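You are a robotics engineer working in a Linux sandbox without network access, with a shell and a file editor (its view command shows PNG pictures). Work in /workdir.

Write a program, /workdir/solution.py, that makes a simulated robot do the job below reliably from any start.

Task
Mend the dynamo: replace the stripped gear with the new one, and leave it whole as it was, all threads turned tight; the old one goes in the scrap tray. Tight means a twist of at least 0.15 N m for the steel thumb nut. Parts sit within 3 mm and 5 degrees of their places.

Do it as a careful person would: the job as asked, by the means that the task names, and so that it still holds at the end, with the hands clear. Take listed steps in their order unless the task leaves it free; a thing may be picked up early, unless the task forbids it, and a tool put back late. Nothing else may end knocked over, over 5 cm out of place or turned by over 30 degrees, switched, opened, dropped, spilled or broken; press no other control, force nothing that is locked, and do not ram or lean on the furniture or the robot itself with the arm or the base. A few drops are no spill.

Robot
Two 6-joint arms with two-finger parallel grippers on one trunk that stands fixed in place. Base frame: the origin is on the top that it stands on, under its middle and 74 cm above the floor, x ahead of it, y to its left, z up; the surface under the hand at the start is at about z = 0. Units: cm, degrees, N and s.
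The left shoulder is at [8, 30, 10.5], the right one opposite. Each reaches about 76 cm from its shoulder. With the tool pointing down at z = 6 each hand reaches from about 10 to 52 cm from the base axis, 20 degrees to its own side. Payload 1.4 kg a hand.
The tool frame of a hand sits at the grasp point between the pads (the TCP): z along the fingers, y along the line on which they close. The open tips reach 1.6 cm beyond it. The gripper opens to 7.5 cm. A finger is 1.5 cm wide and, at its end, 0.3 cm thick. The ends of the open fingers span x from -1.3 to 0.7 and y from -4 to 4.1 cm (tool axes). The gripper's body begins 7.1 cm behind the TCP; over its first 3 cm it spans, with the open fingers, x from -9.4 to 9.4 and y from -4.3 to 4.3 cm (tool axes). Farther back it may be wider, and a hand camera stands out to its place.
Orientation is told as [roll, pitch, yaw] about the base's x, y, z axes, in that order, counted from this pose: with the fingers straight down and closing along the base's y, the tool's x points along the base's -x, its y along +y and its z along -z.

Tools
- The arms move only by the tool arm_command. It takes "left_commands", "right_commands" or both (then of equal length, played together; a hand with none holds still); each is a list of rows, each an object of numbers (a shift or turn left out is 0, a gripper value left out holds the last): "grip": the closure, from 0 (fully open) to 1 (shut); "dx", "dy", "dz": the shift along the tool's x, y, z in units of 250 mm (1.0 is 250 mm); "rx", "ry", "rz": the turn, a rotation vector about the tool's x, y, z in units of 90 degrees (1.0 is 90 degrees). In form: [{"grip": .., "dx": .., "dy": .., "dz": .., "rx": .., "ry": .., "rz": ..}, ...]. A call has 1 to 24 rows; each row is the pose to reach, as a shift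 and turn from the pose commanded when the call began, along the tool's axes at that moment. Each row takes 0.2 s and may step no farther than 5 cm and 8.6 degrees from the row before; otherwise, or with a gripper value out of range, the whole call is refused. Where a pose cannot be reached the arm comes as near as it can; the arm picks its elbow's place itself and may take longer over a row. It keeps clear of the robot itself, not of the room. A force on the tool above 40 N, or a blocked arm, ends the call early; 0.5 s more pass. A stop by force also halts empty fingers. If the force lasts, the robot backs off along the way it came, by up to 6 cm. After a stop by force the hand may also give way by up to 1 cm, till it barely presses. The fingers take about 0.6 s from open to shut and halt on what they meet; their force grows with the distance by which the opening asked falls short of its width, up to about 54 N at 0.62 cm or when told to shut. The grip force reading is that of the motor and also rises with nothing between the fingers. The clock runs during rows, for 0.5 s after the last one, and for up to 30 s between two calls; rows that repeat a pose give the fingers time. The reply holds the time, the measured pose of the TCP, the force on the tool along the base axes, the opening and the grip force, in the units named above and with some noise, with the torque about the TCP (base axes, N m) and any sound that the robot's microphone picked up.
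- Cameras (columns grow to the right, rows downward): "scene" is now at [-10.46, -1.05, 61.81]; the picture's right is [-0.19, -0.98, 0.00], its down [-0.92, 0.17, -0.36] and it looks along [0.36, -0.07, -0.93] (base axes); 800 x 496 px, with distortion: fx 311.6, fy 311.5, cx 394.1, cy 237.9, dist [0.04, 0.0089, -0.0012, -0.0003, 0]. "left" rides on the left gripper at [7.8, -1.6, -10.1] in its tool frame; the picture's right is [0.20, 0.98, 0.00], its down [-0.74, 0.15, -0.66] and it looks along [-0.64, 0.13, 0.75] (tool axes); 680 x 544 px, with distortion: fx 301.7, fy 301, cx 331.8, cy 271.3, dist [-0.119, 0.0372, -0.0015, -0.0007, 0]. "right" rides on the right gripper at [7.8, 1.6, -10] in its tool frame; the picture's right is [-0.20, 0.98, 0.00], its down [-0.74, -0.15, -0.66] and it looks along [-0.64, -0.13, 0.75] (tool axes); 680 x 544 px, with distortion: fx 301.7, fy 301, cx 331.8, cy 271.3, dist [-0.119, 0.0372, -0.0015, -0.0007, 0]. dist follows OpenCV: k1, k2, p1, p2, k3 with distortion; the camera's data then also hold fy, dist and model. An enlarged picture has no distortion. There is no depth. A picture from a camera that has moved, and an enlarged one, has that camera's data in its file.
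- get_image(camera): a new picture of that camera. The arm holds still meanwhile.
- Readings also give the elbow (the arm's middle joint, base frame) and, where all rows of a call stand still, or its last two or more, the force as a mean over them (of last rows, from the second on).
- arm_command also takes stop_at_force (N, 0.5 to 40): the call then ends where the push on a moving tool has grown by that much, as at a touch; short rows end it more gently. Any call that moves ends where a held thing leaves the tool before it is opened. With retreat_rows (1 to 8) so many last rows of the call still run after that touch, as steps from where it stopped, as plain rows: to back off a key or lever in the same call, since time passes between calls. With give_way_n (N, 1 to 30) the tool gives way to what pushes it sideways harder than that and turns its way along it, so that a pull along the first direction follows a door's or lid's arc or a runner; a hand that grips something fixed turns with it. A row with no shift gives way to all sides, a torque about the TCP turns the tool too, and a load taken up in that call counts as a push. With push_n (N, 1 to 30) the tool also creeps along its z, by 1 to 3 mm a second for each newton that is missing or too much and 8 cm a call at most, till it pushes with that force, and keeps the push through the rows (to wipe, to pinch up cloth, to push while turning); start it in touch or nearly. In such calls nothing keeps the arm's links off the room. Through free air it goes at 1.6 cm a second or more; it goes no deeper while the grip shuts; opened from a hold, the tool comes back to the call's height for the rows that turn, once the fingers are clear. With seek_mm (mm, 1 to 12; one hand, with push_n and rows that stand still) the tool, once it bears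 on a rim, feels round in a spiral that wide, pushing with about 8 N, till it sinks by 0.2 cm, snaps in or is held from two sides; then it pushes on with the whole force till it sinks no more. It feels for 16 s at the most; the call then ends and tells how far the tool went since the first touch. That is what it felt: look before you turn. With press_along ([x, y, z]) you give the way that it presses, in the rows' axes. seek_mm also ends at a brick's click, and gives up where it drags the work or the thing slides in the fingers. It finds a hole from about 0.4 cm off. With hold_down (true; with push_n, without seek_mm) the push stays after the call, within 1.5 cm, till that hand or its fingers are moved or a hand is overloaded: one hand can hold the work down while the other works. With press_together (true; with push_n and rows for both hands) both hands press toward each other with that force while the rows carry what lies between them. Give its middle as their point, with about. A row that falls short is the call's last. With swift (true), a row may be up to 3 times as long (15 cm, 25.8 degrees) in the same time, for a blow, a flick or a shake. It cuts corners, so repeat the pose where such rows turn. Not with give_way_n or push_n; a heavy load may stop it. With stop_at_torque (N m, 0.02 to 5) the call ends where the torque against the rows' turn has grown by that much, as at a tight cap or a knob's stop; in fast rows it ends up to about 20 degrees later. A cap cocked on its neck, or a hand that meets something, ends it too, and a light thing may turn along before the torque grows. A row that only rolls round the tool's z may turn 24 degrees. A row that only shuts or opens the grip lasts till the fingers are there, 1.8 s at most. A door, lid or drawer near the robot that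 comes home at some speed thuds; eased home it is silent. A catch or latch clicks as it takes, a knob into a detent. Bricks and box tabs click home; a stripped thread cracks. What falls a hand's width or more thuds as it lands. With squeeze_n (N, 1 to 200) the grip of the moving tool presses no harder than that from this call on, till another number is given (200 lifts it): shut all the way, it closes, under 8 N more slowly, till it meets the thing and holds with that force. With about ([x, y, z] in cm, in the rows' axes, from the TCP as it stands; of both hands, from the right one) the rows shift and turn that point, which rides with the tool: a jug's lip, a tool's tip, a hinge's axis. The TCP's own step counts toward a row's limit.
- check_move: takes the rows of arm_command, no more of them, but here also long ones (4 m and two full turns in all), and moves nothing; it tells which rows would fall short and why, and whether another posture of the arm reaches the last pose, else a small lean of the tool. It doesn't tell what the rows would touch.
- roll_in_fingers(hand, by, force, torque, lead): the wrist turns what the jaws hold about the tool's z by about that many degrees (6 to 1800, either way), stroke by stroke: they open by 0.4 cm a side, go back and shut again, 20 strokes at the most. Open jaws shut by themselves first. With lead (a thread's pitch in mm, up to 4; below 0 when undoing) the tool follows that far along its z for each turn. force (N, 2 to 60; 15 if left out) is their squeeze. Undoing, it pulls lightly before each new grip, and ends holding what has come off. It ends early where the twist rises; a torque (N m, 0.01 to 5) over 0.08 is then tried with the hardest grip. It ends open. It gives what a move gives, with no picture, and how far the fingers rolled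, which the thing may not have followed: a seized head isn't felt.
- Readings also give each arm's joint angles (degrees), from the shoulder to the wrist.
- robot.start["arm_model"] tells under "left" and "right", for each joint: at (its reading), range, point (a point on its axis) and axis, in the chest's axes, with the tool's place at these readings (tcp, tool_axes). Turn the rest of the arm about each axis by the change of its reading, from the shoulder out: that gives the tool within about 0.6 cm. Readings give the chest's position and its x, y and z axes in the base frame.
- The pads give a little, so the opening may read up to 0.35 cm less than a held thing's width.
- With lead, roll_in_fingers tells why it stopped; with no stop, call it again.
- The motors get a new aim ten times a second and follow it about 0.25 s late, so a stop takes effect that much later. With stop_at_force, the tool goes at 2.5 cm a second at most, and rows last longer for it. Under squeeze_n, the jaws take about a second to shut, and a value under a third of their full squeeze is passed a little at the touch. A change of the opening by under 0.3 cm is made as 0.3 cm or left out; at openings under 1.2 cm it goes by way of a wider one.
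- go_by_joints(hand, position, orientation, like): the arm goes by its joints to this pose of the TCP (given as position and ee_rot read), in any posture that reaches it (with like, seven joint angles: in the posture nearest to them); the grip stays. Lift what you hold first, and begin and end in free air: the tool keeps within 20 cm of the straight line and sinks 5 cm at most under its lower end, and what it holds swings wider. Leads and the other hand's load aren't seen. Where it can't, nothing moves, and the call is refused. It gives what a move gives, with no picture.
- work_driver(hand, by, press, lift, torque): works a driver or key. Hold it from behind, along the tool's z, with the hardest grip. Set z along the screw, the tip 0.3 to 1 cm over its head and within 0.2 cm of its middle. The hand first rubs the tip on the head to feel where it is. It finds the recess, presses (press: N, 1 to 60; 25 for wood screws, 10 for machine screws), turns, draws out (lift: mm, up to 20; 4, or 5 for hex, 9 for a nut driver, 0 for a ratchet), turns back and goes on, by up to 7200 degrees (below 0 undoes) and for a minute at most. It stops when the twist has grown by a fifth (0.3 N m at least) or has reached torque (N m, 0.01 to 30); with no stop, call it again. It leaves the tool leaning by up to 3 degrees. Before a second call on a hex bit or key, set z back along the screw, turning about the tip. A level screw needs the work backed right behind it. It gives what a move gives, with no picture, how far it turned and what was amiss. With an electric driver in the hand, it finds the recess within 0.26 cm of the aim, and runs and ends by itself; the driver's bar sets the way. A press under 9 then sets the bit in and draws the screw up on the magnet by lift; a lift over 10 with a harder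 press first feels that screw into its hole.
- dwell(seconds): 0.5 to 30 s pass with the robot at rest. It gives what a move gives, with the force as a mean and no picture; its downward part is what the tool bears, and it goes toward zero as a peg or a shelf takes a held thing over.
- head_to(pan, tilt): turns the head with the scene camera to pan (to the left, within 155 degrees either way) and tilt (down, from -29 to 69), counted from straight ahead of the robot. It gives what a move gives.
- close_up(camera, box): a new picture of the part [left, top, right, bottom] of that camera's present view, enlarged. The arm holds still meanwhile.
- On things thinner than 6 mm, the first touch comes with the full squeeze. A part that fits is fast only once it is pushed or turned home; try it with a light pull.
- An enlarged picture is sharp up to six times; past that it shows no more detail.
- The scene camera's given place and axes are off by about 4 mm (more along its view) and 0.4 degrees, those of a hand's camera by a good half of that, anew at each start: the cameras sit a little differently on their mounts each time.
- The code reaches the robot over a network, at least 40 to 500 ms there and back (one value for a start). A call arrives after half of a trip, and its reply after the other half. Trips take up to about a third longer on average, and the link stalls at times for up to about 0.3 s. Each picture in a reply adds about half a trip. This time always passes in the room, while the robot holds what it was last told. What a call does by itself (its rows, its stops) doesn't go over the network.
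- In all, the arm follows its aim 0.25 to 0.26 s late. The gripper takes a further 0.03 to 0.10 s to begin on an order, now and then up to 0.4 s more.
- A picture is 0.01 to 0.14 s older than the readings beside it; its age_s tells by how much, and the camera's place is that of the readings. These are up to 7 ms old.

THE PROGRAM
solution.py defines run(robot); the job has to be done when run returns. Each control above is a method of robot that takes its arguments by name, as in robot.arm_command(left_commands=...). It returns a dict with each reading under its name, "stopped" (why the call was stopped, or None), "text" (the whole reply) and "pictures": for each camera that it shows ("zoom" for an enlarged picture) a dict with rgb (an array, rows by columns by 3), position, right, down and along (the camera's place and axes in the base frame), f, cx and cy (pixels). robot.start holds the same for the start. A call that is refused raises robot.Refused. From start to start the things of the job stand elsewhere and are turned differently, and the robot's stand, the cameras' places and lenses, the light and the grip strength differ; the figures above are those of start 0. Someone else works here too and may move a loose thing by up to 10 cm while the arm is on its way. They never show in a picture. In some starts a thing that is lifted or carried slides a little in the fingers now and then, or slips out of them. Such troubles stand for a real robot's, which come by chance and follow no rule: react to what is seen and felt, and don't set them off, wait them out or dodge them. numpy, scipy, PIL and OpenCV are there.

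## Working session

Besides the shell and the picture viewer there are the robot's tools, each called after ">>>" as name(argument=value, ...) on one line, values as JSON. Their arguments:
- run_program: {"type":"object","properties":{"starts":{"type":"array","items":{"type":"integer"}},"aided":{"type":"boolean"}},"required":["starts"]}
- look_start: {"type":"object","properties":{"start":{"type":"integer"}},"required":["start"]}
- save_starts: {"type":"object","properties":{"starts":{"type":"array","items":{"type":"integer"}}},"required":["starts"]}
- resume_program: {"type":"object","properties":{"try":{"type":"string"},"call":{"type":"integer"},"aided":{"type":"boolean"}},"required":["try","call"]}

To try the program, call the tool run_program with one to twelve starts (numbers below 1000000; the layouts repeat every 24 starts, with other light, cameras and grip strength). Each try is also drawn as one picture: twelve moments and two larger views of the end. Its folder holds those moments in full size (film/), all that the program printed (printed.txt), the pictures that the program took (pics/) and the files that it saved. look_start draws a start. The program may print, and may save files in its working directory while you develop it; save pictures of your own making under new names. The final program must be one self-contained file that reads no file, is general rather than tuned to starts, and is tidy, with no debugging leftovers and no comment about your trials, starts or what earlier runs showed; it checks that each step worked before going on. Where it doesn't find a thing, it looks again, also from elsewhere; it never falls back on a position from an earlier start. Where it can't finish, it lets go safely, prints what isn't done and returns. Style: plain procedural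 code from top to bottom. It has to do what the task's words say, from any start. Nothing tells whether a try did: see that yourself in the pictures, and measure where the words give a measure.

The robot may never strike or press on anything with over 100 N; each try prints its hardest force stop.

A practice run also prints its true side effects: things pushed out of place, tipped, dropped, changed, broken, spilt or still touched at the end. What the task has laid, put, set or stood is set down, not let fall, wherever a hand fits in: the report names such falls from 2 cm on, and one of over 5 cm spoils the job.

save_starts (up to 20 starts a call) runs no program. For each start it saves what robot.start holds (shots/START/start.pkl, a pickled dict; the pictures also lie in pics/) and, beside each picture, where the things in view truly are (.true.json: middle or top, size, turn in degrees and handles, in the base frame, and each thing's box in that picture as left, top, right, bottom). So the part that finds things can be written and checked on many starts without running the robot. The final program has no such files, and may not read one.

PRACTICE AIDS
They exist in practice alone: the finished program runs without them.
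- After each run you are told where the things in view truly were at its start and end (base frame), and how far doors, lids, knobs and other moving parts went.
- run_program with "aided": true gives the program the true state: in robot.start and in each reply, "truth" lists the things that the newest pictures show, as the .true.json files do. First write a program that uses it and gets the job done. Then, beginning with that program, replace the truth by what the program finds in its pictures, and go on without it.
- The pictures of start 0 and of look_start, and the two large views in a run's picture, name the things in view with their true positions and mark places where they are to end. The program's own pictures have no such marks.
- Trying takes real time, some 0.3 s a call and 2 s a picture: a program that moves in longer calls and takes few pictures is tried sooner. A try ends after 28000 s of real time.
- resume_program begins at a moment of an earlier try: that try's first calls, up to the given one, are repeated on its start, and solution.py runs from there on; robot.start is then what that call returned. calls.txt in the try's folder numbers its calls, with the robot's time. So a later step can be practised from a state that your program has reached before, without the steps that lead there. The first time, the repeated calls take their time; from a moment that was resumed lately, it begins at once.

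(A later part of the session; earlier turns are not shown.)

```bash
cd /workdir/dev; cat p1_geom.py p2_arm.py
```

```text
"""Mend the dynamo: take off the knob, the thumb nuts and the cover bar, lay the stripped gear in the scrap tray,
fit the new gear and put everything back. Lengths are in cm and angles in degrees; poses are 4 x 4 matrices."""

import cv2
import numpy as np
from scipy.linalg import block_diag
from scipy.ndimage import map_coordinates
from scipy.spatial.transform import Rotation

inv = np.linalg.inv
SIDE = {'left': 1.0, 'right': -1.0}
FOOT = {'left': (6.0, 30.0), 'right': (6.0, -30.0)}
DOWN = np.diag([-1.0, 1.0, -1.0, 1.0])
JOINT_LIMITS = np.array([[-148, 148], [-88, 118], [2, 175], [-88, 88], [2, 178], [-118, 118]], float)


# ---------------------------------------------------------------- geometry

def pose(x=0.0, y=0.0, z=0.0, rx=0.0, ry=0.0, rz=0.0):
    """A 4 x 4 pose from a shift and a rotation vector in degrees."""
    T = np.eye(4)
    T[:3, :3] = cv2.Rodrigues(np.radians([rx, ry, rz]))[0]
    T[:3, 3] = x, y, z
    return T


def numbers(T):
    """The inverse of pose()."""
    return np.r_[T[:3, 3], Rotation.from_matrix(T[:3, :3]).as_rotvec(degrees=True)]


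def carry(T, points):
    return np.asarray(points, float) @ T[:3, :3].T + T[:3, 3]


def unit(v):
    return v / np.maximum(np.linalg.norm(v, axis=-1, keepdims=True), 1e-9)


def wrap(angle, period=360.0):
    return (angle + period / 2) % period - period / 2


def heading(T):
    return np.degrees(np.arctan2(-T[0, 1], T[1, 1]))


def upright(x, y, z, yaw):
    """The pose of a hand that points straight down."""
    return pose(x, y, z, rz=yaw) @ DOWN


def jacobian(function, x, step=1e-3):
    at = function(x)
    return at, np.stack([(function(x + d) - at) / step for d in np.eye(len(x)) * step], 1)


def forward(hand, q):
    s = SIDE[hand]
    return (pose(*FOOT[hand], 10.5, rz=-s * q[0]) @ pose(2, ry=q[1]) @ pose(z=26.4, ry=q[2] - 90)
            @ pose(24.5, 0, 6, ry=q[3] - 90) @ pose(z=-7.4, rx=s * (q[4] - 90)) @ pose(rz=s * q[5])
            @ pose(-4.44, 0, -16.6) @ DOWN)


def backward(hand, T):
    """The joint angles that give a pose with the hand pointing roughly down."""
    s = SIDE[hand]
    U = T @ DOWN
    wrist = carry(U, [4.44, 0, 16.6]) - [*FOOT[hand], 10.5]
    swing = np.degrees(np.arctan2(wrist[1], wrist[0]))
    pitch, lean, roll = Rotation.from_matrix((pose(rz=-swing) @ U)[:3, :3]).as_euler('YXZ', degrees=True)
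    r = np.hypot(wrist[0], wrist[1]) - 2 + 7.4 * np.sin(np.radians(pitch))
    z = wrist[2] + 7.4 * np.cos(np.radians(pitch))
    upper, fore, span = 26.4, np.hypot(24.5, 6), np.hypot(r, z)
    at_shoulder = np.degrees(np.arccos(np.clip((upper ** 2 + span ** 2 - fore ** 2) / (2 * upper * span), -1, 1)))
    at_elbow = np.degrees(np.arccos(np.clip((upper ** 2 + fore ** 2 - span ** 2) / (2 * upper * fore), -1, 1)))
    shoulder = np.degrees(np.arctan2(r, z)) - at_shoulder
    elbow = 180 - at_elbow + np.degrees(np.arctan2(6, 24.5))
    return np.array([-s * swing, shoulder, elbow, pitch + 180 - shoulder - elbow, 90 + s * lean, s * roll])


def joint_margin(q):
    return min((q - JOINT_LIMITS[:, 0]).min(), (JOINT_LIMITS[:, 1] - q).min())


# ---------------------------------------------------------------- pictures

def camera_pose(pic):
    u, _, vt = np.linalg.svd(np.array([pic['right'], pic['down'], pic['along']], float).T)
    T = pose(*pic['position'])
    T[:3, :3] = u @ vt
    return T


def project(pic, points):
    depth = np.maximum(points[..., 2], 0.5)
    x, y = points[..., 0] / depth, points[..., 1] / depth
    if pic.get('dist') is not None:
        k1, k2, p1, p2, k3 = pic['dist']
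        r2 = np.minimum(x * x + y * y, 3.0)
        k = 1 + r2 * (k1 + r2 * (k2 + r2 * k3))
        x, y = (x * k + 2 * p1 * x * y + p2 * (r2 + 2 * x * x),
                y * k + p1 * (r2 + 2 * y * y) + 2 * p2 * x * y)
    return np.stack([pic['f'] * x + pic['cx'], pic.get('fy', pic['f']) * y + pic['cy']], -1)


def sample(image, pixels):
    if image.ndim == 3:
        return np.stack([sample(image[..., c], pixels) for c in range(image.shape[2])], -1)
    return map_coordinates(image, [pixels[..., 1], pixels[..., 0]], order=1, mode='nearest')


def within(pic, pixels, margin=6):
    rows, columns = pic['rgb'].shape[:2]
    return ((pixels > margin) & (pixels < [columns - margin, rows - margin])).all(-1)


def in_view(pic, pixels):
    return within(pic, pixels) & (sample(pic['hidden'], pixels) < 0.5)


def prepared(pic):
    """The picture with its colour as floats and with maps of its blueness, darkness, tone and hidden parts."""
    colour = np.asarray(pic['rgb'], np.float32)
    soft = cv2.GaussianBlur(colour, (0, 0), 0.7)
    blue = (soft[..., 2] - soft[..., 0]) / (soft[..., 2] + soft[..., 0] + 20)
    return dict(pic, colour=colour, soft=soft, blue=blue, dark=-np.log(soft.mean(2) + 10), tone=np.log(soft + 25),
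                hidden=np.zeros_like(blue))


def edge_normals(pic, T, points, outward, along):
    """The pixels of outline points and the outward normals there."""
    at = project(pic, carry(T, points))
    tangent = unit(project(pic, carry(T, points + 0.02 * along)) - at)
    normal = np.stack([tangent[:, 1], -tangent[:, 0]], -1)
    sign = np.sign(np.sum(normal * (project(pic, carry(T, points + 0.02 * outward)) - at), -1))
    return at, normal * sign[:, None]


def find_steps(feature, at, normal, reach, inside=-np.inf, outside=np.inf):
    """Along each normal, the place and the size of the largest fall of a map, or change of a colour."""
    k = 6
    t = np.arange(-reach - k / 2, reach + k / 2 + 0.01, 0.5)
    values = np.atleast_3d(sample(feature, at[:, None] + normal[:, None] * t[:, None]))
    sums = np.cumsum(np.pad(values, ((0, 0), (1, 0), (0, 0))), 1)
    i = np.arange(k, len(t) - k)
    before, after = (sums[:, i] - sums[:, i - k]) / k, (sums[:, i + k + 1] - sums[:, i + 1]) / k
    if feature.ndim == 3:
        fall = np.linalg.norm(before - after, axis=-1)
    else:
        before, after = before[..., 0], after[..., 0]
        fall = (before - after) * (before > np.reshape(inside, (-1, 1))) * (after < np.reshape(outside, (-1, 1)))
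    best = (fall * (1 - 0.3 * np.abs(t[i]) / reach)).argmax(1)
    return t[i][best], fall[np.arange(len(at)), best]


def sharpen_steps(pic, at, normal, offset):
    """The same places to a fraction of a pixel, from the colours on both sides."""
    t = np.linspace(-3, 3, 25)
    profile = sample(pic['colour'], at[:, None] + normal[:, None] * (offset[:, None] + t)[..., None])
    inner, outer = profile[:, :4].mean(1), profile[:, -4:].mean(1)
    change = inner - outer
    share = np.einsum('ijk,ik->ij', profile - outer[:, None], change) / (np.sum(change ** 2, 1)[:, None] + 1e-6)
    return offset + (np.clip(share, 0, 1).mean(1) - 0.5) * 6.25


def robust_fit(misfit, x, scale, prior, steps=5):
    """Least squares that disregards outliers; prior is the inverse covariance of x about zero."""
    for _ in range(steps):
        error, J = jacobian(misfit, x)
        weight = 1 / (1 + (error / scale) ** 2) ** 2 / scale ** 2
        information = J.T @ (J * weight[:, None]) + prior
        x = x - np.linalg.solve(information, J.T @ (weight * error) + prior @ x)
    return x, misfit(x), information


def box_outline(low, high, radius, eye, gap=0.35):
    """Points, outward normals and directions along the outline of a box with rounded edges."""
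    low, high = np.array(low, float) + radius, np.array(high, float) - radius
    found = []
    for a in range(3):
        b, c = (a + 1) % 3, (a + 2) % 3
        for sb, sc in ((-1, -1), (-1, 1), (1, -1), (1, 1)):
            corner = np.zeros(3)
            corner[b], corner[c] = (high if sb > 0 else low)[b], (high if sc > 0 else low)[c]
            sight = (eye - corner) * (np.arange(3) != a)
            sine = radius / max(np.linalg.norm(sight), radius)
            for s in (-1, 1):
                normal = s * np.cross(unit(sight), np.eye(3)[a]) * np.sqrt(1 - sine ** 2) + unit(sight) * sine
                if normal[b] * sb > 0 and normal[c] * sc > 0:
                    for t in np.linspace(low[a] + 0.1, high[a] - 0.1, max(2, int((high[a] - low[a]) / gap))):
                        found.append([corner + radius * normal + t * np.eye(3)[a], normal, np.eye(3)[a]])
    return np.array(found).transpose(1, 0, 2)


def cogs(count, root, tip, root_angle=1.0, tip_angle=0.0, points=120):
    """The outline of a toothed wheel, with a tooth on its x axis."""
    a = (np.arange(points) + 0.5) * 360 / points
    before, r, after = np.interp(np.abs(wrap(a + [[-0.1], [0], [0.1]], 360 / count)), [tip_angle, root_angle], [tip, root])
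    slope = (after - before) / np.radians(0.2)
    radial = np.stack([np.cos(np.radians(a)), np.sin(np.radians(a))], 1)
    return radial * r[:, None], unit(radial * r[:, None] - radial[:, ::-1] * [-1, 1] * slope[:, None])


def circle(radius, x=0.0, points=40):
    places, outward = cogs(1, radius, radius, points=points)
    return places + [x, 0], outward


def line(start, end, points):
    return np.linspace(start, end, points), np.tile(unit(np.subtract(end, start))[::-1] * [1, -1], (points, 1))


def shape(*walls):
    """Upright walls, each an outline with its lower and upper level, as rows of x, y, normal, low and high."""
    return np.vstack([np.c_[places, outward, np.tile(levels, (len(places), 1))] for (places, outward), *levels in walls])


def wall_outline(walls, eye):
    """Points, outward normals and directions along the outline of such walls."""
    facing = np.sum(walls[:, 2:4] * (eye[:2] - walls[:, :2]), 1) > 0
    zero = np.zeros(len(walls))
    return (np.c_[walls[:, :2], np.where(facing, walls[:, 4], walls[:, 5])], np.c_[walls[:, 2:4], zero],
            np.c_[-walls[:, 3], walls[:, 2], zero])


# ---------------------------------------------------------------- what is known of the robot and the room

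# The ends of straight stretches of the left hand's open fingers' outline, in the tool frame.
FINGER_EDGES = np.array([
    [0.580, -4.483, -1.268, 0.578, -4.071, 1.006], [0.582, -5.705, -4.180, 0.594, -4.752, -1.917],
    [-0.997, -3.682, 0.841, -2.777, -3.774, -0.808], [0.656, 4.077, 1.073, 0.664, 4.482, -1.248],
    [0.677, 4.728, -1.885, 0.684, 5.684, -4.192], [-2.644, 3.830, -0.893, -0.967, 3.761, 0.926],
    [-0.334, 3.755, 1.435, 0.452, 3.791, 1.523]]).reshape(-1, 2, 3)
FINGER_HULL = np.array([[x, y, z] for z, xs, ys in ((1.65, (-0.7, 0.8), (0, 0.5)), (-4.4, (-6.6, 0.8), (0, 2.9)),
                                                    (-7.5, (-9.4, -1), (0, 3.2))) for x in xs for y in ys])
BODY_HULL = np.array([[x, y, z] for x in (-9.4, -1.4) for y in (-5.2, 5.2) for z in (-5.4, -9)])
TIP = 1.55
# The outlines of the trunk's foot and of the near end of the left arm's plate.
ROBOT_FEET = np.vstack([circle(5.2)[0], line((2.4, 20), (9.6, 20), 20)[0], line((9.6, 20), (9.6, 30), 20)[0]])
CASE_LOW, CASE_HIGH = (-12.25, -5.5, 0.0), (12.25, 5.5, 3.8)

# The state of the filter: for each arm six lasting joint errors, six passing ones (play) and a
# shift; then the dynamo's x, y and heading.
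ARM_SLOT = {'left': 0, 'right': 15}
LASTING = np.array([0.6, 0.8, 0.7, 2.8, 2.0, 2.8])
PASSING = np.array([0.16, 0.07, 0.07, 0.12, 0.12, 0.15])
S = {}


class Trouble(Exception):
    """A step that did not work and could not be made good."""


class Slipped(Exception):
    """What a hand held has left it."""


def begin(robot):
    S.update(robot=robot, read=robot.start, state=np.zeros(33), mount={}, lens=robot.start['pictures'], place={},
             held=dict.fromkeys(SIDE), span={}, fallen=set(), heard='')
    S['doubt'] = {hand: arm_cover(hand) for hand in SIDE}
    S['cover'] = block_diag(S['doubt']['left'], S['doubt']['right'], np.eye(3))
    for hand in SIDE:
        S['mount'][hand] = inv(read_pose(hand)) @ camera_pose(robot.start['pictures'][hand])


def arm_cover(hand):
    """The covariance of an arm's errors: where the hand stands at first, they tilt it but hardly shift it."""
    mix = np.eye(15)
    mix[12:, :6] = -jacobian(lambda q: forward(hand, q)[:3, 3], backward(hand, read_pose(hand)))[1]
    return mix @ np.diag(np.r_[LASTING, PASSING, 0.5, 0.5, 0.4] ** 2) @ mix.T


def read_pose(hand):
    T = pose(*S['read'][hand + '_position'])
    T[:3, :3] = Rotation.from_euler('xyz', S['read'][hand + '_ee_rot'], degrees=True).as_matrix()
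    return T @ DOWN


def opening(hand):
    return S['read'][hand + '_grip_width']


def true_pose(hand, state=None):
    """Where the hand truly is, given its readings and its joints' errors."""
    e = (S['state'] if state is None else state)[ARM_SLOT[hand]:]
    q = backward(hand, read_pose(hand))
    return pose(*e[12:15]) @ forward(hand, q + e[:6] + e[6:12])


def joints_for(hand, T):
    """The joint readings at which the hand truly has this pose."""
    e = S['state'][ARM_SLOT[hand]:]
    return backward(hand, pose(*-e[12:15]) @ T) - e[:6] - e[6:12]


def winding(hand, T):
    """A pose's heading as the joints make it up, which does not wrap round."""
    q = joints_for(hand, T)
    return SIDE[hand] * (q[5] - q[0])


def dynamo(state=None):
    x, y, yaw = (S['state'] if state is None else state)[-3:]
    return pose(x, y, rz=yaw)


def loosen_dynamo(shift, turn):
    S['cover'][-3:, -3:] += np.diag([shift, shift, turn]) ** 2


def loosen_arm(hand, share):
    slot = slice(ARM_SLOT[hand], ARM_SLOT[hand] + 15)
    S['cover'][slot, slot] += share ** 2 * S['doubt'][hand]


def note_motion(hand, before):
    """Let the filter forget the joints' play, by as much as the arm has moved."""
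    moved = np.abs(backward(hand, read_pose(hand)) - backward(hand, before)).max()
    keep = np.exp(-0.1 - moved / 10)
    slot = np.arange(6) + ARM_SLOT[hand] + 6
    scale = np.ones_like(S['state'])
    scale[slot] = keep
    S['state'] *= scale
    S['cover'] *= np.outer(scale, scale)
    S['cover'][slot, slot] += PASSING ** 2 * (1 - keep ** 2)
    S['cover'][slot - 6, slot - 6] += 0.0002 * moved


# ---------------------------------------------------------------- moving

def act(hand, control, /, **arguments):
    before = read_pose(hand)
    S['read'] = getattr(S['robot'], control)(**arguments)
    S['heard'] += str(S['read'].get('heard') or '')
    note_motion(hand, before)
    odd(hand, control, arguments)
    if S['held'][hand] and opening(hand) < S['span'][hand] - 0.6:
        lose(hand)
    return S['read']


def lose(hand):
    """Note that the held part has fallen, and about where."""
    name, here = S['held'][hand], true_pose(hand)
    S['held'][hand] = None
    S['place'][hand, name] = pose(*here[:2, 3], rz=wrap(heading(here) + 70, 180) - 70)
    raise Slipped(f'the {name} has slipped out of the {hand} hand')


def row_of(step):
    return dict(zip(('dx', 'dy', 'dz', 'rx', 'ry', 'rz'), map(float, step / [25, 25, 25, 90, 90, 90])))


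def send(hand, steps, grip=None, **options):
    """Play poses that are given in the frame of the tool as it is now."""
    rows = [row_of(numbers(step)) | ({} if grip is None else {'grip': float(grip)}) for step in steps]
    return act(hand, 'arm_command', **{hand + '_commands': rows}, **options)


def from_foot(hand, place):
    """The distance and the bearing of a place from an arm's foot."""
    x, y = place[:2] - FOOT[hand]
    return np.hypot(x, y), np.degrees(np.arctan2(y, x))


def way_round(hand, start, goal):
    """Poses on an arc about the arm's foot, where the straight way would pass too near to it."""
    (r0, a0), (r1, a1) = from_foot(hand, start[:3, 3]), from_foot(hand, goal[:3, 3])
    nearest = min(from_foot(hand, place)[0] for place in np.linspace(start[:3, 3], goal[:3, 3], 21))
    if nearest > min(15.5, r0 - 1, r1 - 1):
        return []
    ends = [a0, wrap(heading(start) - a0)], [a1, wrap(heading(goal) - a1)]
    return [pose(*FOOT[hand], rz=bearing) @ upright(18, 0, goal[2, 3], roll)
            for bearing, roll in np.linspace(*ends, int(abs(a1 - a0) // 55) + 3)[1:-1]]


def reachable(hand, goal):
    """Whether the hand can come down to this pose from above."""
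    q = joints_for(hand, goal)
    if joint_margin(q) < 0 or abs(q[5]) > 108:
        return False
    here, above, rows = true_pose(hand), upright(*goal[:2, 3], 11, heading(goal)), []
    for T in way_round(hand, here, above) + [above, goal]:
        step = numbers(inv(read_pose(hand)) @ forward(hand, joints_for(hand, T)))
        if abs(step[5] + winding(hand, T) - winding(hand, here)) > 180:
            step[3:] -= 360 * unit(step[3:])
        rows.append(row_of(step))
    verdict = S['robot'].check_move(**{hand + '_commands': rows})['text']
    return str(len(rows)) not in verdict.split('(')[0]


def move(hand, goal, pace=2.5, spin=7.5, rest=0, pivot=(0, 0, 0), **options):
    """Go to a true pose, a pivot in the tool frame on a straight line; tell whether the move ran to its end."""
    for _ in range(4):
        here, origin = true_pose(hand), inv(read_pose(hand))
        shift = carry(goal, pivot) - carry(here, pivot)
        turn = winding(hand, goal) - winding(hand, here)
        lean = numbers(inv(here) @ pose(rz=-turn) @ goal)[3:]
        count = int(max(1, np.ceil(np.linalg.norm(shift) / pace), np.ceil((abs(turn) + np.linalg.norm(lean)) / spin)))
        steps = []
        for f in np.arange(1, min(count, 24 - rest) + 1) / count:
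            T = pose(rz=turn * f) @ here @ pose(0, 0, 0, *lean * f)
            T[:3, 3] = carry(here, pivot) + shift * f - T[:3, :3] @ pivot
            q = np.clip(joints_for(hand, T), JOINT_LIMITS[:, 0] + 0.5, JOINT_LIMITS[:, 1] - 0.5)
            steps.append(origin @ forward(hand, q))
        reply = send(hand, steps + steps[-1:] * rest, **options)
        if reply['stopped'] or 'out of reach' in reply['text']:
            return False
        if len(steps) == count:
            return True
    return False


def set_opening(hand, width):
    send(hand, [np.eye(4)], grip=1 - width / 7.5, squeeze_n=200)


def shut(hand, force):
    send(hand, [np.eye(4)] * 3, grip=1, squeeze_n=force)
    return opening(hand)


# ---------------------------------------------------------------- looking

def picture(camera):
    pic = prepared(S['robot'].get_image(camera=camera)['pictures'][camera])
    if camera in SIDE:
        pic['hidden'] = gripper_mask(camera, pic)
    return pic


def gripper_mask(hand, pic):
    mask = np.zeros(pic['rgb'].shape[:2], np.uint8)
    finger = FINGER_HULL + [0, opening(hand) / 2, 0]
    for hull in (finger, finger * [1, -1, 1], BODY_HULL):
        cv2.fillConvexPoly(mask, cv2.convexHull(project(pic, carry(inv(S['mount'][hand]), hull)).astype(np.int32)), 1)
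    return mask.astype(np.float32)


def enlarged(hand, point, width):
    """A close-up of a point that is given in the tool frame, about so many centimetres wide."""
    lens = S['lens'][hand]
    rows, columns = lens['rgb'].shape[:2]
    point = carry(inv(S['mount'][hand]), point)
    size = np.clip(width * lens['f'] / point[2], columns / 6, columns) * np.array([1, rows / columns])
    corner = np.clip(project(lens, point) - size / 2, 0, [columns, rows] - size)
    box = [int(round(v)) for v in np.r_[corner, corner + size]]
    return prepared(S['robot'].close_up(camera=hand, box=box)['pictures']['zoom'])


def hand_camera(hand, state=None):
    return true_pose(hand, state) @ S['mount'][hand]


def fit_mount(hand, pic):
    """Find where the camera sits on the hand from the outline of the open fingers."""
    edges = FINGER_EDGES * [1, SIDE[hand], 1]
    t = np.linspace(0, 1, 20)[:, None]
    points = (edges[:, :1] * (1 - t) + edges[:, 1:] * t).reshape(-1, 3)
    along = np.repeat(unit(edges[:, 1] - edges[:, 0]), 20, 0)

    def pixels(x, points):
        return project(pic, carry(inv(pose(*x) @ S['mount'][hand]), points))

    x = np.zeros(3)
    for reach in (20, 10, 5, 2, 2):
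        at = pixels(x, points)
        normal = SIDE[hand] * unit(pixels(x, points + 0.02 * along) - at)[:, ::-1] * [1, -1]
        offset, fall = find_steps(pic['dark'], at, normal, reach, inside=-4.6)
        seen = at + normal * (sharpen_steps(pic, at, normal, offset) if reach < 5 else offset)[:, None]
        x, error, _ = robust_fit(lambda x: np.sum((pixels(x, points) - seen) * normal, 1)[fall > 0.25],
                                 x, max(reach / 3, 0.5), np.eye(3) / 0.5 ** 2)
    S['mount'][hand] = pose(*x) @ S['mount'][hand]
    return np.sum(np.abs(error) < 0.7) > 100


def fit_case(pic, guess, prior, reaches, x=np.zeros(6)):
    """Fit the case's outline from a guess of its pose in the camera's frame; give the step from that guess, the
    information in it and the number of points that fit, which is none where the outline runs through even colour."""
    for reach in reaches:
        T = pose(*x) @ guess
        points, outward, along = box_outline(CASE_LOW, CASE_HIGH, 0.25, inv(T)[:3, 3])
        at, normal = edge_normals(pic, T, points, outward, along)
        top = (points[:, 2] > 3) & (along[:, 2] == 0)
        offset, fall = find_steps(pic['blue'], at, normal, reach, np.where(top, 0.12, -0.15), np.where(top, 0.05, -0.12))
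        seen = at + normal * (sharpen_steps(pic, at, normal, offset) if reach < 5 else offset)[:, None]
        use = in_view(pic, seen) & (fall > np.where(top, 0.2, 0.1)) & (carry(T, points)[:, 2] > 2)
        weight = np.where(top, 1, 0.2)
        x, error, information = robust_fit(
            lambda x: (weight * np.sum((project(pic, carry(pose(*x) @ guess, points)) - seen) * normal, 1))[use],
            x, reach / 3 if reach > 3 else 0.4, prior)
    sides = sample(pic['blue'], np.array([at - 3 * normal, at + 3 * normal]))
    astray = ((sides > 0.15).all(0) | (sides < -0.12).all(0) & top) & in_view(pic, at)
    return x, information, int(np.sum((np.abs(error) < 0.6) * np.where(top[use], 1, 0.5))) * (astray.sum() < 9)


def prior_about(T, spread):
    """The inverse covariance of a step pose(*x) @ T, from the spreads along and about T's own axes."""
    J = jacobian(lambda x: numbers(T @ pose(*x) @ inv(T)), np.zeros(6))[1]
    return inv(J @ np.diag(spread) ** 2 @ J.T)


def sight_case(hand, pic, most_surprise=4.0):
    """Correct the filter by the case's outline in a hand's picture; tell whether that was found."""
    def case_in_camera(state):
        return inv(hand_camera(hand, state)) @ dynamo(state)

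    guess = case_in_camera(S['state'])
    J = jacobian(lambda state: numbers(case_in_camera(state) @ inv(guess)), S['state'])[1]
    spread = J @ S['cover'] @ J.T + np.eye(6) * 1e-6
    blur = 300 * np.radians(np.sqrt(np.trace(spread[3:, 3:]))) + 15 * np.sqrt(np.trace(spread[:3, :3]))
    reaches = [r for r in (40, 25, 15, 8) if r < 5 * blur] + [4, 3, 3]
    variances, axes = np.linalg.eigh(spread)
    strides = 1.5 * (axes * np.sqrt(np.abs(variances))).T[2:] if blur > 15 else np.zeros((0, 6))
    fits = [fit_case(pic, guess, inv(spread), reaches, first) for first in [np.zeros(6), *strides, *-strides]]
    x, information, count = max(fits, key=lambda fit: fit[2])
    surprise = np.sqrt(x @ inv(spread) @ x)
    if surprise > 3.5 or count < 60: trace('case', hand, count, 'surprise', round(surprise, 1), x.round(2))
    if count < 42 or surprise > most_surprise:
        return False
    gain = S['cover'] @ J.T @ inv(spread)
    S['state'] = S['state'] + gain @ x
    cover = S['cover'] - gain @ (spread - inv(information)) @ gain.T
    S['cover'] = (cover + cover.T) / 2
    return True
```

```bash
cd /workdir/dev; cat p3_find.py p3_more.py
```

```text
# ---------------------------------------------------------------- finding things

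def plan_view(pic, camera, z, low, high, step):
    """The picture as seen from above on the level z: its grid of places, their colours and which are in view."""
    x, y = np.meshgrid(np.arange(low[0], high[0], step), np.arange(low[1], high[1], step), indexing='ij')
    grid = np.stack([x, y, np.full_like(x, z)], -1)
    local = carry(inv(camera), grid)
    pixels = project(pic, local)
    seen = within(pic, pixels, 2) & (local[..., 2] > 0.55 * np.linalg.norm(local, axis=-1))
    return grid, sample(pic['soft'], pixels), seen & (sample(pic['hidden'], pixels) < 0.5)


def contrast(a, b):
    return (a - b) / (a + b + 20)


def is_blue(colour):
    return contrast(colour[..., 2], colour[..., 0]) > 0.14


def is_red(colour):
    return (contrast(colour[..., 0], colour[..., 1]) > 0.27) & (contrast(colour[..., 1], colour[..., 2]) < 0.15)


def is_yellow(colour):
    return (contrast(colour[..., 1], colour[..., 2]) > 0.32) & (contrast(colour[..., 0], colour[..., 1]) < 0.2)


def is_plain(colour):
    """Neither wood nor any strong colour."""
    warmth = contrast(colour[..., 0], colour[..., 2])
    strength = contrast(colour.max(-1), colour.min(-1))
    wood = warmth[(warmth > 0.07) & (strength < 0.36)]
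    return (warmth < 0.5 * (np.median(wood) if wood.size > 100 else 0.15)) & (strength < 0.17)


def is_bare(colour):
    """Of the table's own colour."""
    hue = np.stack([contrast(colour[..., 0], colour[..., 2]), contrast(colour[..., 0], colour[..., 1])], -1)
    wood = hue[(hue[..., 0] > 0.07) & (hue[..., 0] < 0.36)]
    usual = np.median(wood, 0) if len(wood) else np.ones(2)
    return (hue[..., 0] > 0.5 * usual[0]) & (hue[..., 0] < usual[0] + 0.17) & (np.abs(hue[..., 1] - usual[1]) < 0.06)


def best_places(grid, values, size, pattern, yaws, count=1, bias=0.0):
    """The poses at which a pattern of weights fits a plan view best, each with its score."""
    step = grid[1, 0, 0] - grid[0, 0, 0]
    u, v = np.meshgrid(*[np.arange(-round(size / step), round(size / step) + 1) * step] * 2, indexing='ij')
    scores = np.array([cv2.filter2D(values.astype(np.float32), -1, pattern(c * u + s * v, c * v - s * u).astype(np.float32),
                                    borderType=cv2.BORDER_CONSTANT)
                       for c, s in zip(np.cos(np.radians(yaws)), np.sin(np.radians(yaws)))])
    best, found = scores.max(0) + bias, []
    for _ in range(count):
        i = np.unravel_index(best.argmax(), best.shape)
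        found.append((best[i], pose(*grid[i][:2], rz=yaws[scores[(slice(None),) + i].argmax()])))
        best[np.linalg.norm(grid - grid[i], axis=-1) < 2] = -1
    return found


def share(mask):
    return mask / mask.sum()


def case_pattern(u, v):
    beyond = np.maximum(np.abs(u) - 12.25, np.abs(v) - 5.5)
    return share((beyond < 0) & (beyond > -1.5)) - 0.7 * share((beyond > 0.3) & (beyond < 2.5))


def spot_dynamo(pic, camera):
    """The dynamo's x, y and heading from anywhere in a picture, or None."""
    grid, colour, seen = plan_view(pic, camera, CASE_HIGH[2], (-5, -30), (45, 40), 0.2)
    score, rough = best_places(grid, is_blue(colour) & seen, 17, case_pattern, np.arange(-180, 0, 2))[0]
    if score < 0.35:
        return None
    guess = inv(camera) @ rough
    x, _, count = fit_case(pic, guess, prior_about(guess, [1.5, 1.5, 0.1, 0.1, 0.1, 4]), (20, 10, 6, 3, 3))
    found = camera @ pose(*x) @ guess
    return np.r_[found[:2, 3], heading(found)] if count > 40 else None


def place_dynamo(found):
    S['state'][-3:] = found
    S['cover'][-3:], S['cover'][:, -3:] = 0, 0
    loosen_dynamo(0.7, 1.0)


def find_dynamo(pic):
    """Find the dynamo with the scene camera, turning the head where this picture does not show it."""
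    for pan, tilt in ((0, 69), (30, 65), (-30, 65), (0, 50), (0, 69)):
        found = spot_dynamo(pic, camera_pose(pic))
        trace('SCENE', found)
        if found is not None:
            return place_dynamo(found)
        S['read'] = S['robot'].head_to(pan=pan, tilt=tilt)
        pic = picture('scene')
    raise Trouble('the dynamo is not to be found')


def look(hand):
    """Take a picture with the hand's camera and bring what is known of the dynamo's place up to date."""
    pic = picture(hand)
    if sight_case(hand, pic):
        return pic
    for shift, turn, share in ((0.3, 1.5, 0.0), (1.5, 6.0, 0.0), (0.0, 0.0, 0.7)):
        loosen_dynamo(shift, turn)
        loosen_arm(hand, share)
        if sight_case(hand, pic, 8.0):
            return pic
    found = spot_dynamo(pic, hand_camera(hand))
    trace('RESPOT', found)
    if found is not None:
        place_dynamo(found)
        if sight_case(hand, pic, 8.0):
            return pic
    find_dynamo(picture('scene'))
    return pic


def case_raised(hand, u):
    """How far the case stands above its place on the table at u; infinite where it is not seen."""
    pic = picture(hand)
    guess = inv(hand_camera(hand)) @ dynamo()
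    x, _, count = fit_case(pic, guess, prior_about(guess @ pose(-u), [0.1, 0.1, 0.15, 0.5, 2.0, 0.5]), (25, 15, 8, 4, 3))
    trace('raised', count, carry(inv(guess) @ pose(*x) @ guess, [u, 0, 0]).round(2))
    return carry(inv(guess) @ pose(*x) @ guess, [u, 0, 0])[2] if count > 30 else np.inf


def disc_pattern(radius, rim):
    return lambda u, v: share(np.hypot(u, v) < radius) - share(np.abs(np.hypot(u, v) - radius - rim) < rim / 2)


OUTLINES = {
    'nut': shape((circle(1.205, points=80), 1.45, 1.45), (circle(0.335), 1.45, 1.45)),
    'knob': shape((cogs(12, 2.2, 2.345, 10, 2, 144), 1.12, 2.17)),
    'new gear': shape((cogs(20, 1.77, 2.19, 6.2, 1.8, 240), 0, 0.6), (circle(0.325), 1.8, 1.8)),
    'bar': shape((line((-11, -1.6), (11, -1.6), 60), 0.5, 0.5), (line((11, 1.6), (-11, 1.6), 60), 0.5, 0.5),
                 (line((11.5, -1.4), (11.5, 1.4), 12), 0.5, 0.5), (line((-11.5, 1.4), (-11.5, -1.4), 12), 0.5, 0.5),
                 (circle(0.68, -3.5, 30), 0.5, 0.5), (circle(0.35, -10, 10), 0.5, 0.5), (circle(0.35, 10, 10), 0.5, 0.5))}


def edge_strength(pic, walls, T, shifts):
    """How much of an outline lies on edges of the picture, for a pose moved by each of many shifts along its own axes."""
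    points, outward, along = wall_outline(walls, inv(T)[:3, 3])
    normal = edge_normals(pic, T, points, outward, along)[1]
    at = project(pic, carry(T, points + shifts[:, None]))
    span = normal * max(1.5, 0.045 * pic['f'] / T[2, 3])
    change = np.linalg.norm(sample(pic['tone'], at + span) - sample(pic['tone'], at - span), axis=-1)
    return (np.minimum(change, 0.6) * within(pic, at)).mean(1)


def fit_outline(pic, name, guess, spread, shifts, turns=(0,)):
    """A thing's pose in the camera's frame, searched about a guess, and the share of its outline that fits."""
    walls = OUTLINES[name]
    shifts = np.stack(np.meshgrid(*shifts), -1).reshape(-1, 3)
    scores = [edge_strength(pic, walls, guess @ pose(rz=turn), carry(pose(rz=-turn), shifts)) for turn in turns]
    i, j = np.unravel_index(np.argmax(scores), np.shape(scores))
    guess = guess @ pose(rz=turns[i])
    x = numbers(guess @ pose(*carry(pose(rz=-turns[i]), shifts[j])) @ inv(guess))
    prior = prior_about(guess @ pose(rz=-turns[i]), spread)
    for reach in np.maximum(np.array([0.12, 0.06, 0.04]) * pic['f'] / guess[2, 3], 2.5):
        T = pose(*x) @ guess
        points, outward, along = wall_outline(walls, inv(T)[:3, 3])
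        at, normal = edge_normals(pic, T, points, outward, along)
        offset, fall = find_steps(pic['tone'], at, normal, reach)
        seen = at + normal * sharpen_steps(pic, at, normal, offset)[:, None]
        use = within(pic, seen) & (fall > 0.1)
        x, error, _ = robust_fit(lambda x: np.sum((project(pic, carry(pose(*x) @ guess, points)) - seen) * normal, 1)[use],
                                 x, reach / 3, prior)
    if 'DBG' in globals(): DBG.update(at=project(pic, carry(pose(*x) @ guess, points)), good=seen[use][np.abs(error) < reach / 2], bad=seen[use][np.abs(error) >= reach / 2])
    return pose(*x) @ guess, np.sum(np.abs(error) < reach / 2) / max(within(pic, at).sum(), 1)


def bar_pattern(u, v):
    beyond = np.maximum(np.abs(u) - 11.5, np.abs(v) - 1.6)
    return share(beyond < 0) - share((beyond > 0.4) & (beyond < 1.4))


# For each loose part: the level of its widest face and of the fingertips above its foot, its width in the grip,
# the grip's force, the angle after which it looks the same, and its pattern in a plan view.
PARTS = {
    'knob': dict(level=1.7, tips=0.65, width=4.42, force=40, period=30, size=4.5, pattern=disc_pattern(2.1, 1.3)),
    'nut': dict(level=1.45, tips=0.4, width=2.44, force=25, period=0, size=2.5, pattern=disc_pattern(1.1, 0.7)),
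    'bar': dict(level=0.5, tips=-0.05, width=3.15, force=45, period=180, size=13.5, pattern=bar_pattern),
    'new gear': dict(level=0.6, tips=0.85, width=1.75, force=30, period=18, size=4, pattern=disc_pattern(1.9, 1.0)),
    'old gear': dict(level=0.6, tips=0.85, width=1.75, force=30, period=18, size=4, pattern=disc_pattern(1.8, 1.0))}
OUTLINES['old gear'] = OUTLINES['new gear']
NEAR = np.arange(-0.42, 0.43, 0.06)


def turns_of(name):
    period = PARTS[name]['period']
    return np.arange(-period / 2, period / 2, 3) if 0 < period < 90 else (0,)


def on_case(point):
    u, v, _ = carry(inv(dynamo()), point)
    return abs(u) < CASE_HIGH[0] and abs(v) < CASE_HIGH[1]


def colour_of(name):
    return is_yellow if name == 'new gear' else is_plain


def patches(hand, pic, name, near, radius):
    """Places within a radius of a pose that have a part's colour and size, each as a score and a pose."""
    part, found, yaw = PARTS[name], [], heading(near)
    near, reach = near[:2, 3], radius + part['size']
    for floor in (0.3 if 'gear' in name else 0.0, CASE_HIGH[2]):
        grid, colour, seen = plan_view(pic, hand_camera(hand), floor + part['level'], near - reach, near + reach,
                                       max(0.1, reach / 130))
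        yaws = np.arange(0, 180, 2) if name == 'bar' else [0]
        for score, T in best_places(grid, colour_of(name)(colour) & seen, part['size'], part['pattern'], yaws, 5):
            away = np.linalg.norm(T[:2, 3] - near)
            if score > 0.3 and away < radius and on_case(T[:3, 3]) == (floor > 1):
                turn = yaw + wrap(heading(T) - yaw, 180) if name == 'bar' else yaw
                found.append((score - 0.02 * away, pose(*T[:2, 3], floor, rz=turn)))
    return found


def spot(hand, pic, name, near):
    """The pose of a part that stands upright at or about a place, from a hand's picture, or None."""
    camera = hand_camera(hand)
    for _, T in sorted([(0.6, near)] + patches(hand, pic, name, near, 15), key=lambda patch: -patch[0]):
        found, fit = fit_outline(pic, name, inv(camera) @ T, (0.4, 0.4, 0.02, 0.2, 0.2, 4), (NEAR, NEAR, [0]),
                                 turns_of(name))
        trace('spot', name, round(_, 2), round(fit, 2), numbers(T).round(2), numbers(camera @ found).round(2))
        if fit > (0.45 if name == 'old gear' else 0.55):
            return camera @ found
    return None


def spot_closely(hand, name, near, levels):
    """The same from a close-up, for a part that is close below the hand."""
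    if name == 'bar':
        pic = picture(hand)
    else:
        pic = enlarged(hand, carry(inv(true_pose(hand)) @ near, [0, 0, PARTS[name]['level']]), 2 * PARTS[name]['size'])
    camera = hand_camera(hand)
    found, fit = fit_outline(pic, name, inv(camera) @ near, (0.4, 0.4, 0.2, 1, 1, 2), (NEAR * 1.5, NEAR * 1.5, levels),
                             turns_of(name))
    trace('closely', name, round(fit, 2), numbers(camera @ found).round(2))
    return camera @ found if fit > 0.5 else None


def spot_tray(pic, camera):
    """The middle of the red tray, or None."""
    grid, colour, seen = plan_view(pic, camera, 1.2, (0, -45), (45, 15), 0.3)
    score, found = best_places(grid, is_red(colour) & seen, 11, disc_pattern(5.5, 2.5), [0])[0]
    trace('tray', round(score, 2), found[:2, 3])
    return found[:2, 3] if score > 0.42 else None


def tooth_phase(pic, camera, middle, radius, count, values):
    """The angle at which a wheel has a tooth, from a ring of its picture through the teeth."""
    places = circle(radius, points=count * 12)[0]
    ring = sample(values, project(pic, carry(inv(camera), np.c_[places, np.zeros(len(places))] + middle)))
    wave = np.mean(ring * np.exp(1j * count * np.arctan2(places[:, 1], places[:, 0])))
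    return np.degrees(np.angle(wave)) / count


def in_hand(hand, name, expected=None):
    """The pose of the held part in the tool frame, or None where it is not seen there."""
    if expected is None:
        expected = DOWN @ pose(z=-TIP - PARTS[name]['tips'])
    along, up = np.arange(-0.7, 0.71, 0.05), np.arange(-0.45, 0.46, 0.15)
    if name == 'bar':
        pic = picture(hand)
        camera = S['mount'][hand]
        found, fit = fit_outline(pic, name, inv(camera) @ expected, (0.5, 0.15, 0.3, 0.5, 3, 0.7),
                                 (along, [-0.1, 0, 0.1], up))
        expected, spread, shifts, turns = camera @ found, (0.5, 0.02, 0.04, 0.2, 0.2, 0.1), (along / 2, [0], [0]), (0,)
        pic = enlarged(hand, carry(expected, [-2.5, 0, 0.5]), 7)
    else:
        fit, spread, shifts, turns = 1, (0.4, 0.15, 0.3, 0.5, 2, 4), (along, [-0.1, 0, 0.1], up), turns_of(name)
        pic = enlarged(hand, carry(expected, [0, 0, PARTS[name]['level']]), 4.6 if name == 'nut' else 7)
    camera = S['mount'][hand]
    found, close_fit = fit_outline(pic, name, inv(camera) @ expected, spread, shifts, turns)
    trace('in hand', name, round(fit, 2), round(close_fit, 2), numbers(DOWN @ camera @ found @ pose(z=TIP + PARTS[name]['tips'])).round(2))
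    return camera @ found if min(fit, close_fit) > 0.45 else None


def level_on_axis(hand, name, home):
    """The level of a part's foot where it is on its stud, pin or shaft, or None where it is not there."""
    pic = picture(hand) if name == 'bar' else enlarged(
        hand, carry(inv(true_pose(hand)) @ dynamo() @ home, [0, 0, PARTS[name]['level']]), 2.4 * PARTS[name]['size'])
    case = inv(hand_camera(hand)) @ dynamo()
    found, fit = fit_outline(pic, name, case @ home, (0.03, 0.03, 0.5, 0.3, 0.3, 0.3 if name == 'bar' else 4),
                             ([0], [0], np.arange(-0.3, 1.0, 0.05)), turns_of(name))
    x, y, z = (inv(home) @ inv(case) @ found)[:3, 3]
    trace('on axis', name, round(fit, 2), numbers(inv(home) @ inv(case) @ found).round(2))
    return home[2, 3] + z if fit > 0.5 and np.hypot(x, y) < 0.25 else None


# ---------------------------------------------------------------- recognising a part that has fallen

# The parts as stacks of cylinders (radius, low, high) with further rings on their faces (radius, level); the level
# of the waist, which is the middle of the widest cylinder, the size of the smallest detail that counts, and the
# blur that smooths teeth away.
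SOLIDS = {
    'nut': dict(stack=[(0.75, 0, 0.4), (1.21, 0.6, 1.45)], rings=[(0.335, 0), (0.335, 1.45)],
                waist=1.0, grain=0.08, blur=0.7),
    'knob': dict(stack=[(1.0, 0, 0.8), (2.3, 1.05, 2.1)], rings=[(0.36, 0), (1.4, 2.25)],
                 waist=1.55, grain=0.15, blur=0.7),
    'new gear': dict(stack=[(0.875, 0.6, 1.8), (1.98, 0, 0.6)], rings=[(0.325, 0), (0.325, 1.8)],
                     waist=0.3, grain=0.17, blur=1.5),
    'bar': dict(waist=0.5, grain=0.22, blur=0.7)}
SOLIDS['old gear'] = SOLIDS['new gear']
FIELD = 64


def lean_of(T):
    return np.degrees(np.arccos(np.clip(T[2, 2], -1, 1)))


def attitudes(name, yaw):
    if name == 'bar':
        return [pose(rz=yaw + turn) @ pose(ry=pitch) for turn in range(-88, 90, 4) for pitch in (0, 8, -8, 17, -17)]
    return [pose(rz=azimuth) @ pose(ry=lean) for lean in (0, 20, 40, 65, 90, 115, 140, 160, 180)
            for azimuth in np.linspace(0, 360, int(1 + 18 * np.sin(np.radians(lean))), endpoint=False)]


def solid_outline(name, eye):
    """Points and directions along those edges of a part that an eye sees, with the part's waist as origin."""
    solid, parts = SOLIDS[name], []
    eye = eye + [0, 0, solid['waist']]
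    if name == 'bar':
        points, _, along = wall_outline(OUTLINES[name], eye)
        return points - [0, 0, solid['waist']], along
    for radius, level in [(r, z) for r, *levels in solid['stack'] for z in levels] + solid['rings']:
        a = np.linspace(0, 2 * np.pi, int(3.2 * radius / solid['grain']), endpoint=False)
        parts.append(np.stack([radius * np.cos(a), radius * np.sin(a), level + 0 * a, -np.sin(a), np.cos(a), 0 * a], 1))
    for radius, low, high in solid['stack']:
        z = np.arange(low + solid['grain'], high, 2 * solid['grain'])
        for side in (-1, 1) if np.hypot(*eye[:2]) > 0.3 * abs(eye[2]) else ():
            a = np.arctan2(eye[1], eye[0]) + side * np.arccos(min(radius / np.hypot(*eye[:2]), 1))
            parts.append(np.stack(np.broadcast_arrays(radius * np.cos(a), radius * np.sin(a), z, 0, 0, 1), 1))
    points, along = np.hsplit(np.vstack(parts), 2)
    rays = points[:, None] + unit(eye - points)[:, None] * np.geomspace(0.1, 4, 14)[:, None]
    out, up = np.hypot(rays[..., 0], rays[..., 1]), rays[..., 2]
    hidden = np.any([(out < r - 0.01) & (up > low + 0.01) & (up < high - 0.01) for r, low, high in solid['stack']], (0, 2))
    return points[~hidden] - [0, 0, solid['waist']], along[~hidden]


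def edge_view(hand, name, point):
    """A close-up, redrawn as if the camera faced a point, as a field of the doubled directions of the edges
    that lie next to the part's colour."""
    grain, camera = SOLIDS[name]['grain'], hand_camera(hand)
    pic = picture(hand) if name == 'bar' else enlarged(hand, carry(inv(true_pose(hand)), point), 2.3 * FIELD * grain)
    turn = Rotation.align_vectors([point - camera[:3, 3]], [camera[:3, 2]])[0].as_rotvec(degrees=True)
    T = pose(*camera[:3, 3], *turn) @ pose(*-camera[:3, 3]) @ camera
    f = np.linalg.norm(point - camera[:3, 3]) / grain
    x, y = np.meshgrid(*[np.arange(-FIELD, FIELD) / f] * 2)
    rays = carry(inv(camera) @ T, np.stack([x, y, 1 + 0 * x], -1))
    pixels = project(pic, rays)
    tone = cv2.GaussianBlur(pic['tone'], (0, 0), SOLIDS[name]['blur'] * pic['f'] / f)
    down, right = np.gradient(sample(tone, pixels), axis=(0, 1))
    field = np.sum((right + 1j * down) ** 2, -1) * in_view(pic, pixels)
    coloured = colour_of(name)(sample(pic['soft'], pixels))
    near = np.minimum(4 * cv2.GaussianBlur(coloured.astype(np.float32), (0, 0), 2.5), 1)
    return dict(f=f, cx=FIELD, cy=FIELD, back=inv(T), field=near * field / (np.abs(field) + 0.0016))


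def template(view, name, T):
    """The pixels of a part's edges in a view, the weights that the field gets there, and the score due to chance."""
    T = view['back'] @ T
    points, along = solid_outline(name, inv(T)[:3, 3])
    at = project(view, carry(T, points))
    tangent = (project(view, carry(T, points + SOLIDS[name]['grain'] * along)) - at) @ [1, 1j]
    crowd = np.exp(-np.sum((at[:, None] - at) ** 2, -1) / 4) @ np.abs(tangent)
    weights = -np.conj(tangent ** 2) / (np.abs(tangent) * crowd + 1e-9) / 55
    return at, weights, 0.25 * np.abs(weights).sum() + 0.04 * min(7 * np.hypot(*(inv(view['back']) @ T)[:2, 2]), 1)


def likeness(views, name, T):
    """How well a pose fits the views, each of which may be off a little."""
    shifts = np.stack(np.meshgrid(*[np.linspace(-2.4, 2.4, 9)] * 2), -1).reshape(-1, 2)
    strain = 0.5 * np.sum((shifts * min(SOLIDS[name]['grain'], 0.12)) ** 2, 1)
    scores = []
    for view in views:
        at, weights, chance = template(view, name, T)
        scores.append(np.max(np.real(sample(view['field'], at + shifts[:, None]) @ weights) - strain) - chance)
    return np.mean(scores)


def could_lie(name, points):
    """Whether a part can rest with its waist at these points: on the dynamo or low beside it, and neither under
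    the leaflet nor where another part is."""
    x, y, z = points.T
    beyond = (np.abs(carry(inv(dynamo()), points)[..., :2]) - CASE_HIGH[:2]).max(-1)
    others = [T for key, T in S['place'].items() if key not in S['fallen'] and key[1] != 'bar']
    others += [dynamo() @ pose(u) for u in (*STUD.values(), LAST_GEAR)]
    clear = np.all([np.hypot(x - T[0, 3], y - T[1, 3]) > 1.7 for T in others], 0) | (name == 'bar')
    borne = ((z > 4) | (beyond > -0.5)) & ((z < 3.3) | (beyond < PARTS[name]['size'] - 1.5))
    return clear & borne & ((x < 31.5) | (np.abs(y) > 29))


def likely_poses(views, name, point, turns, levels, spread):
    """For each attitude and each level, the pose of a part's waist near them that fits the views best; the best first."""
    found, grain = [], SOLIDS[name]['grain']
    spectra = [np.fft.fft2(view['field']) for view in views]
    across = np.arange(-spread, spread, grain)
    for level, heights in levels:
        middle = np.r_[point[:2], level]
        grid = np.stack(np.meshgrid(across, across, heights), -1).reshape(-1, 3) + middle
        grid = grid[could_lie(name, grid)]
        cells = [np.round(project(view, carry(view['back'], grid))).astype(int).T % (2 * FIELD) for view in views]
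        for turn in turns if len(grid) else ():
            total = 0
            for view, spectrum, (columns, rows) in zip(views, spectra, cells):
                at, weights, chance = template(view, name, pose(*middle) @ turn)
                kernel = np.zeros_like(spectrum)
                offsets = np.round(project(view, carry(view['back'], middle)) - at).astype(int) % (2 * FIELD)
                np.add.at(kernel, (offsets[:, 1], offsets[:, 0]), weights)
                scores = np.fft.ifft2(spectrum * np.fft.fft2(kernel)).real - chance
                total += (scores + cv2.dilate(scores, np.ones((3 if grain > 0.1 else 5,) * 2)) * 3)[rows, columns]
            found.append((total.max(), pose(*grid[total.argmax()]) @ turn))
    return [T for _, T in sorted(found, key=lambda entry: -entry[0])]


def refined(views, name, T):
    """Climb from a pose to the one that fits best; give the score and the pose."""
    grain, best = SOLIDS[name]['grain'], likeness(views, name, T)
    steps = np.diag([grain, grain, 0.3, 8, 3, 1.5]) if name == 'bar' else np.diag([grain, grain, 0.3, 8, 8, 0])[:5]
    for step in [sign * scale * step for scale in (1, 1, 0.4, 0.4) for step in steps for sign in (1, -1)]:
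        for _ in range(4):
            trial = pose(*step[:3]) @ T @ pose(0, 0, 0, *step[3:])
            score = likeness(views, name, trial)
            if score <= best:
                break
            best, T = score, trial
    return best, T


def best_pose(views, name, near):
    """The score and the pose of a part's waist that fit the views of a place best."""
    levels = [(level, np.arange(-1.25, 1.3, 0.25)) for level in (1.4, 4.2, 5.6, 8.2)]
    distinct, spread = [], min(38 * SOLIDS[name]['grain'], 5)
    for T in likely_poses(views, name, near[:3, 3], attitudes(name, heading(near)), levels, spread):
        if len(distinct) < 5 and all(T[:3, 2] @ U[:3, 2] < 0.98 or np.linalg.norm((T - U)[:3, 3]) > 1 for U in distinct):
            distinct.append(T)
    return max((refined(views, name, T) for T in distinct), key=lambda fit: fit[0], default=(0, near))


def waist_height(name, T):
    """How high a round part's waist lies above its lowest point."""
    solid = SOLIDS[name]
    return max(r * np.hypot(*T[:2, 2]) - (z - solid['waist']) * T[2, 2] for r, *levels in solid['stack'] for z in levels)
```

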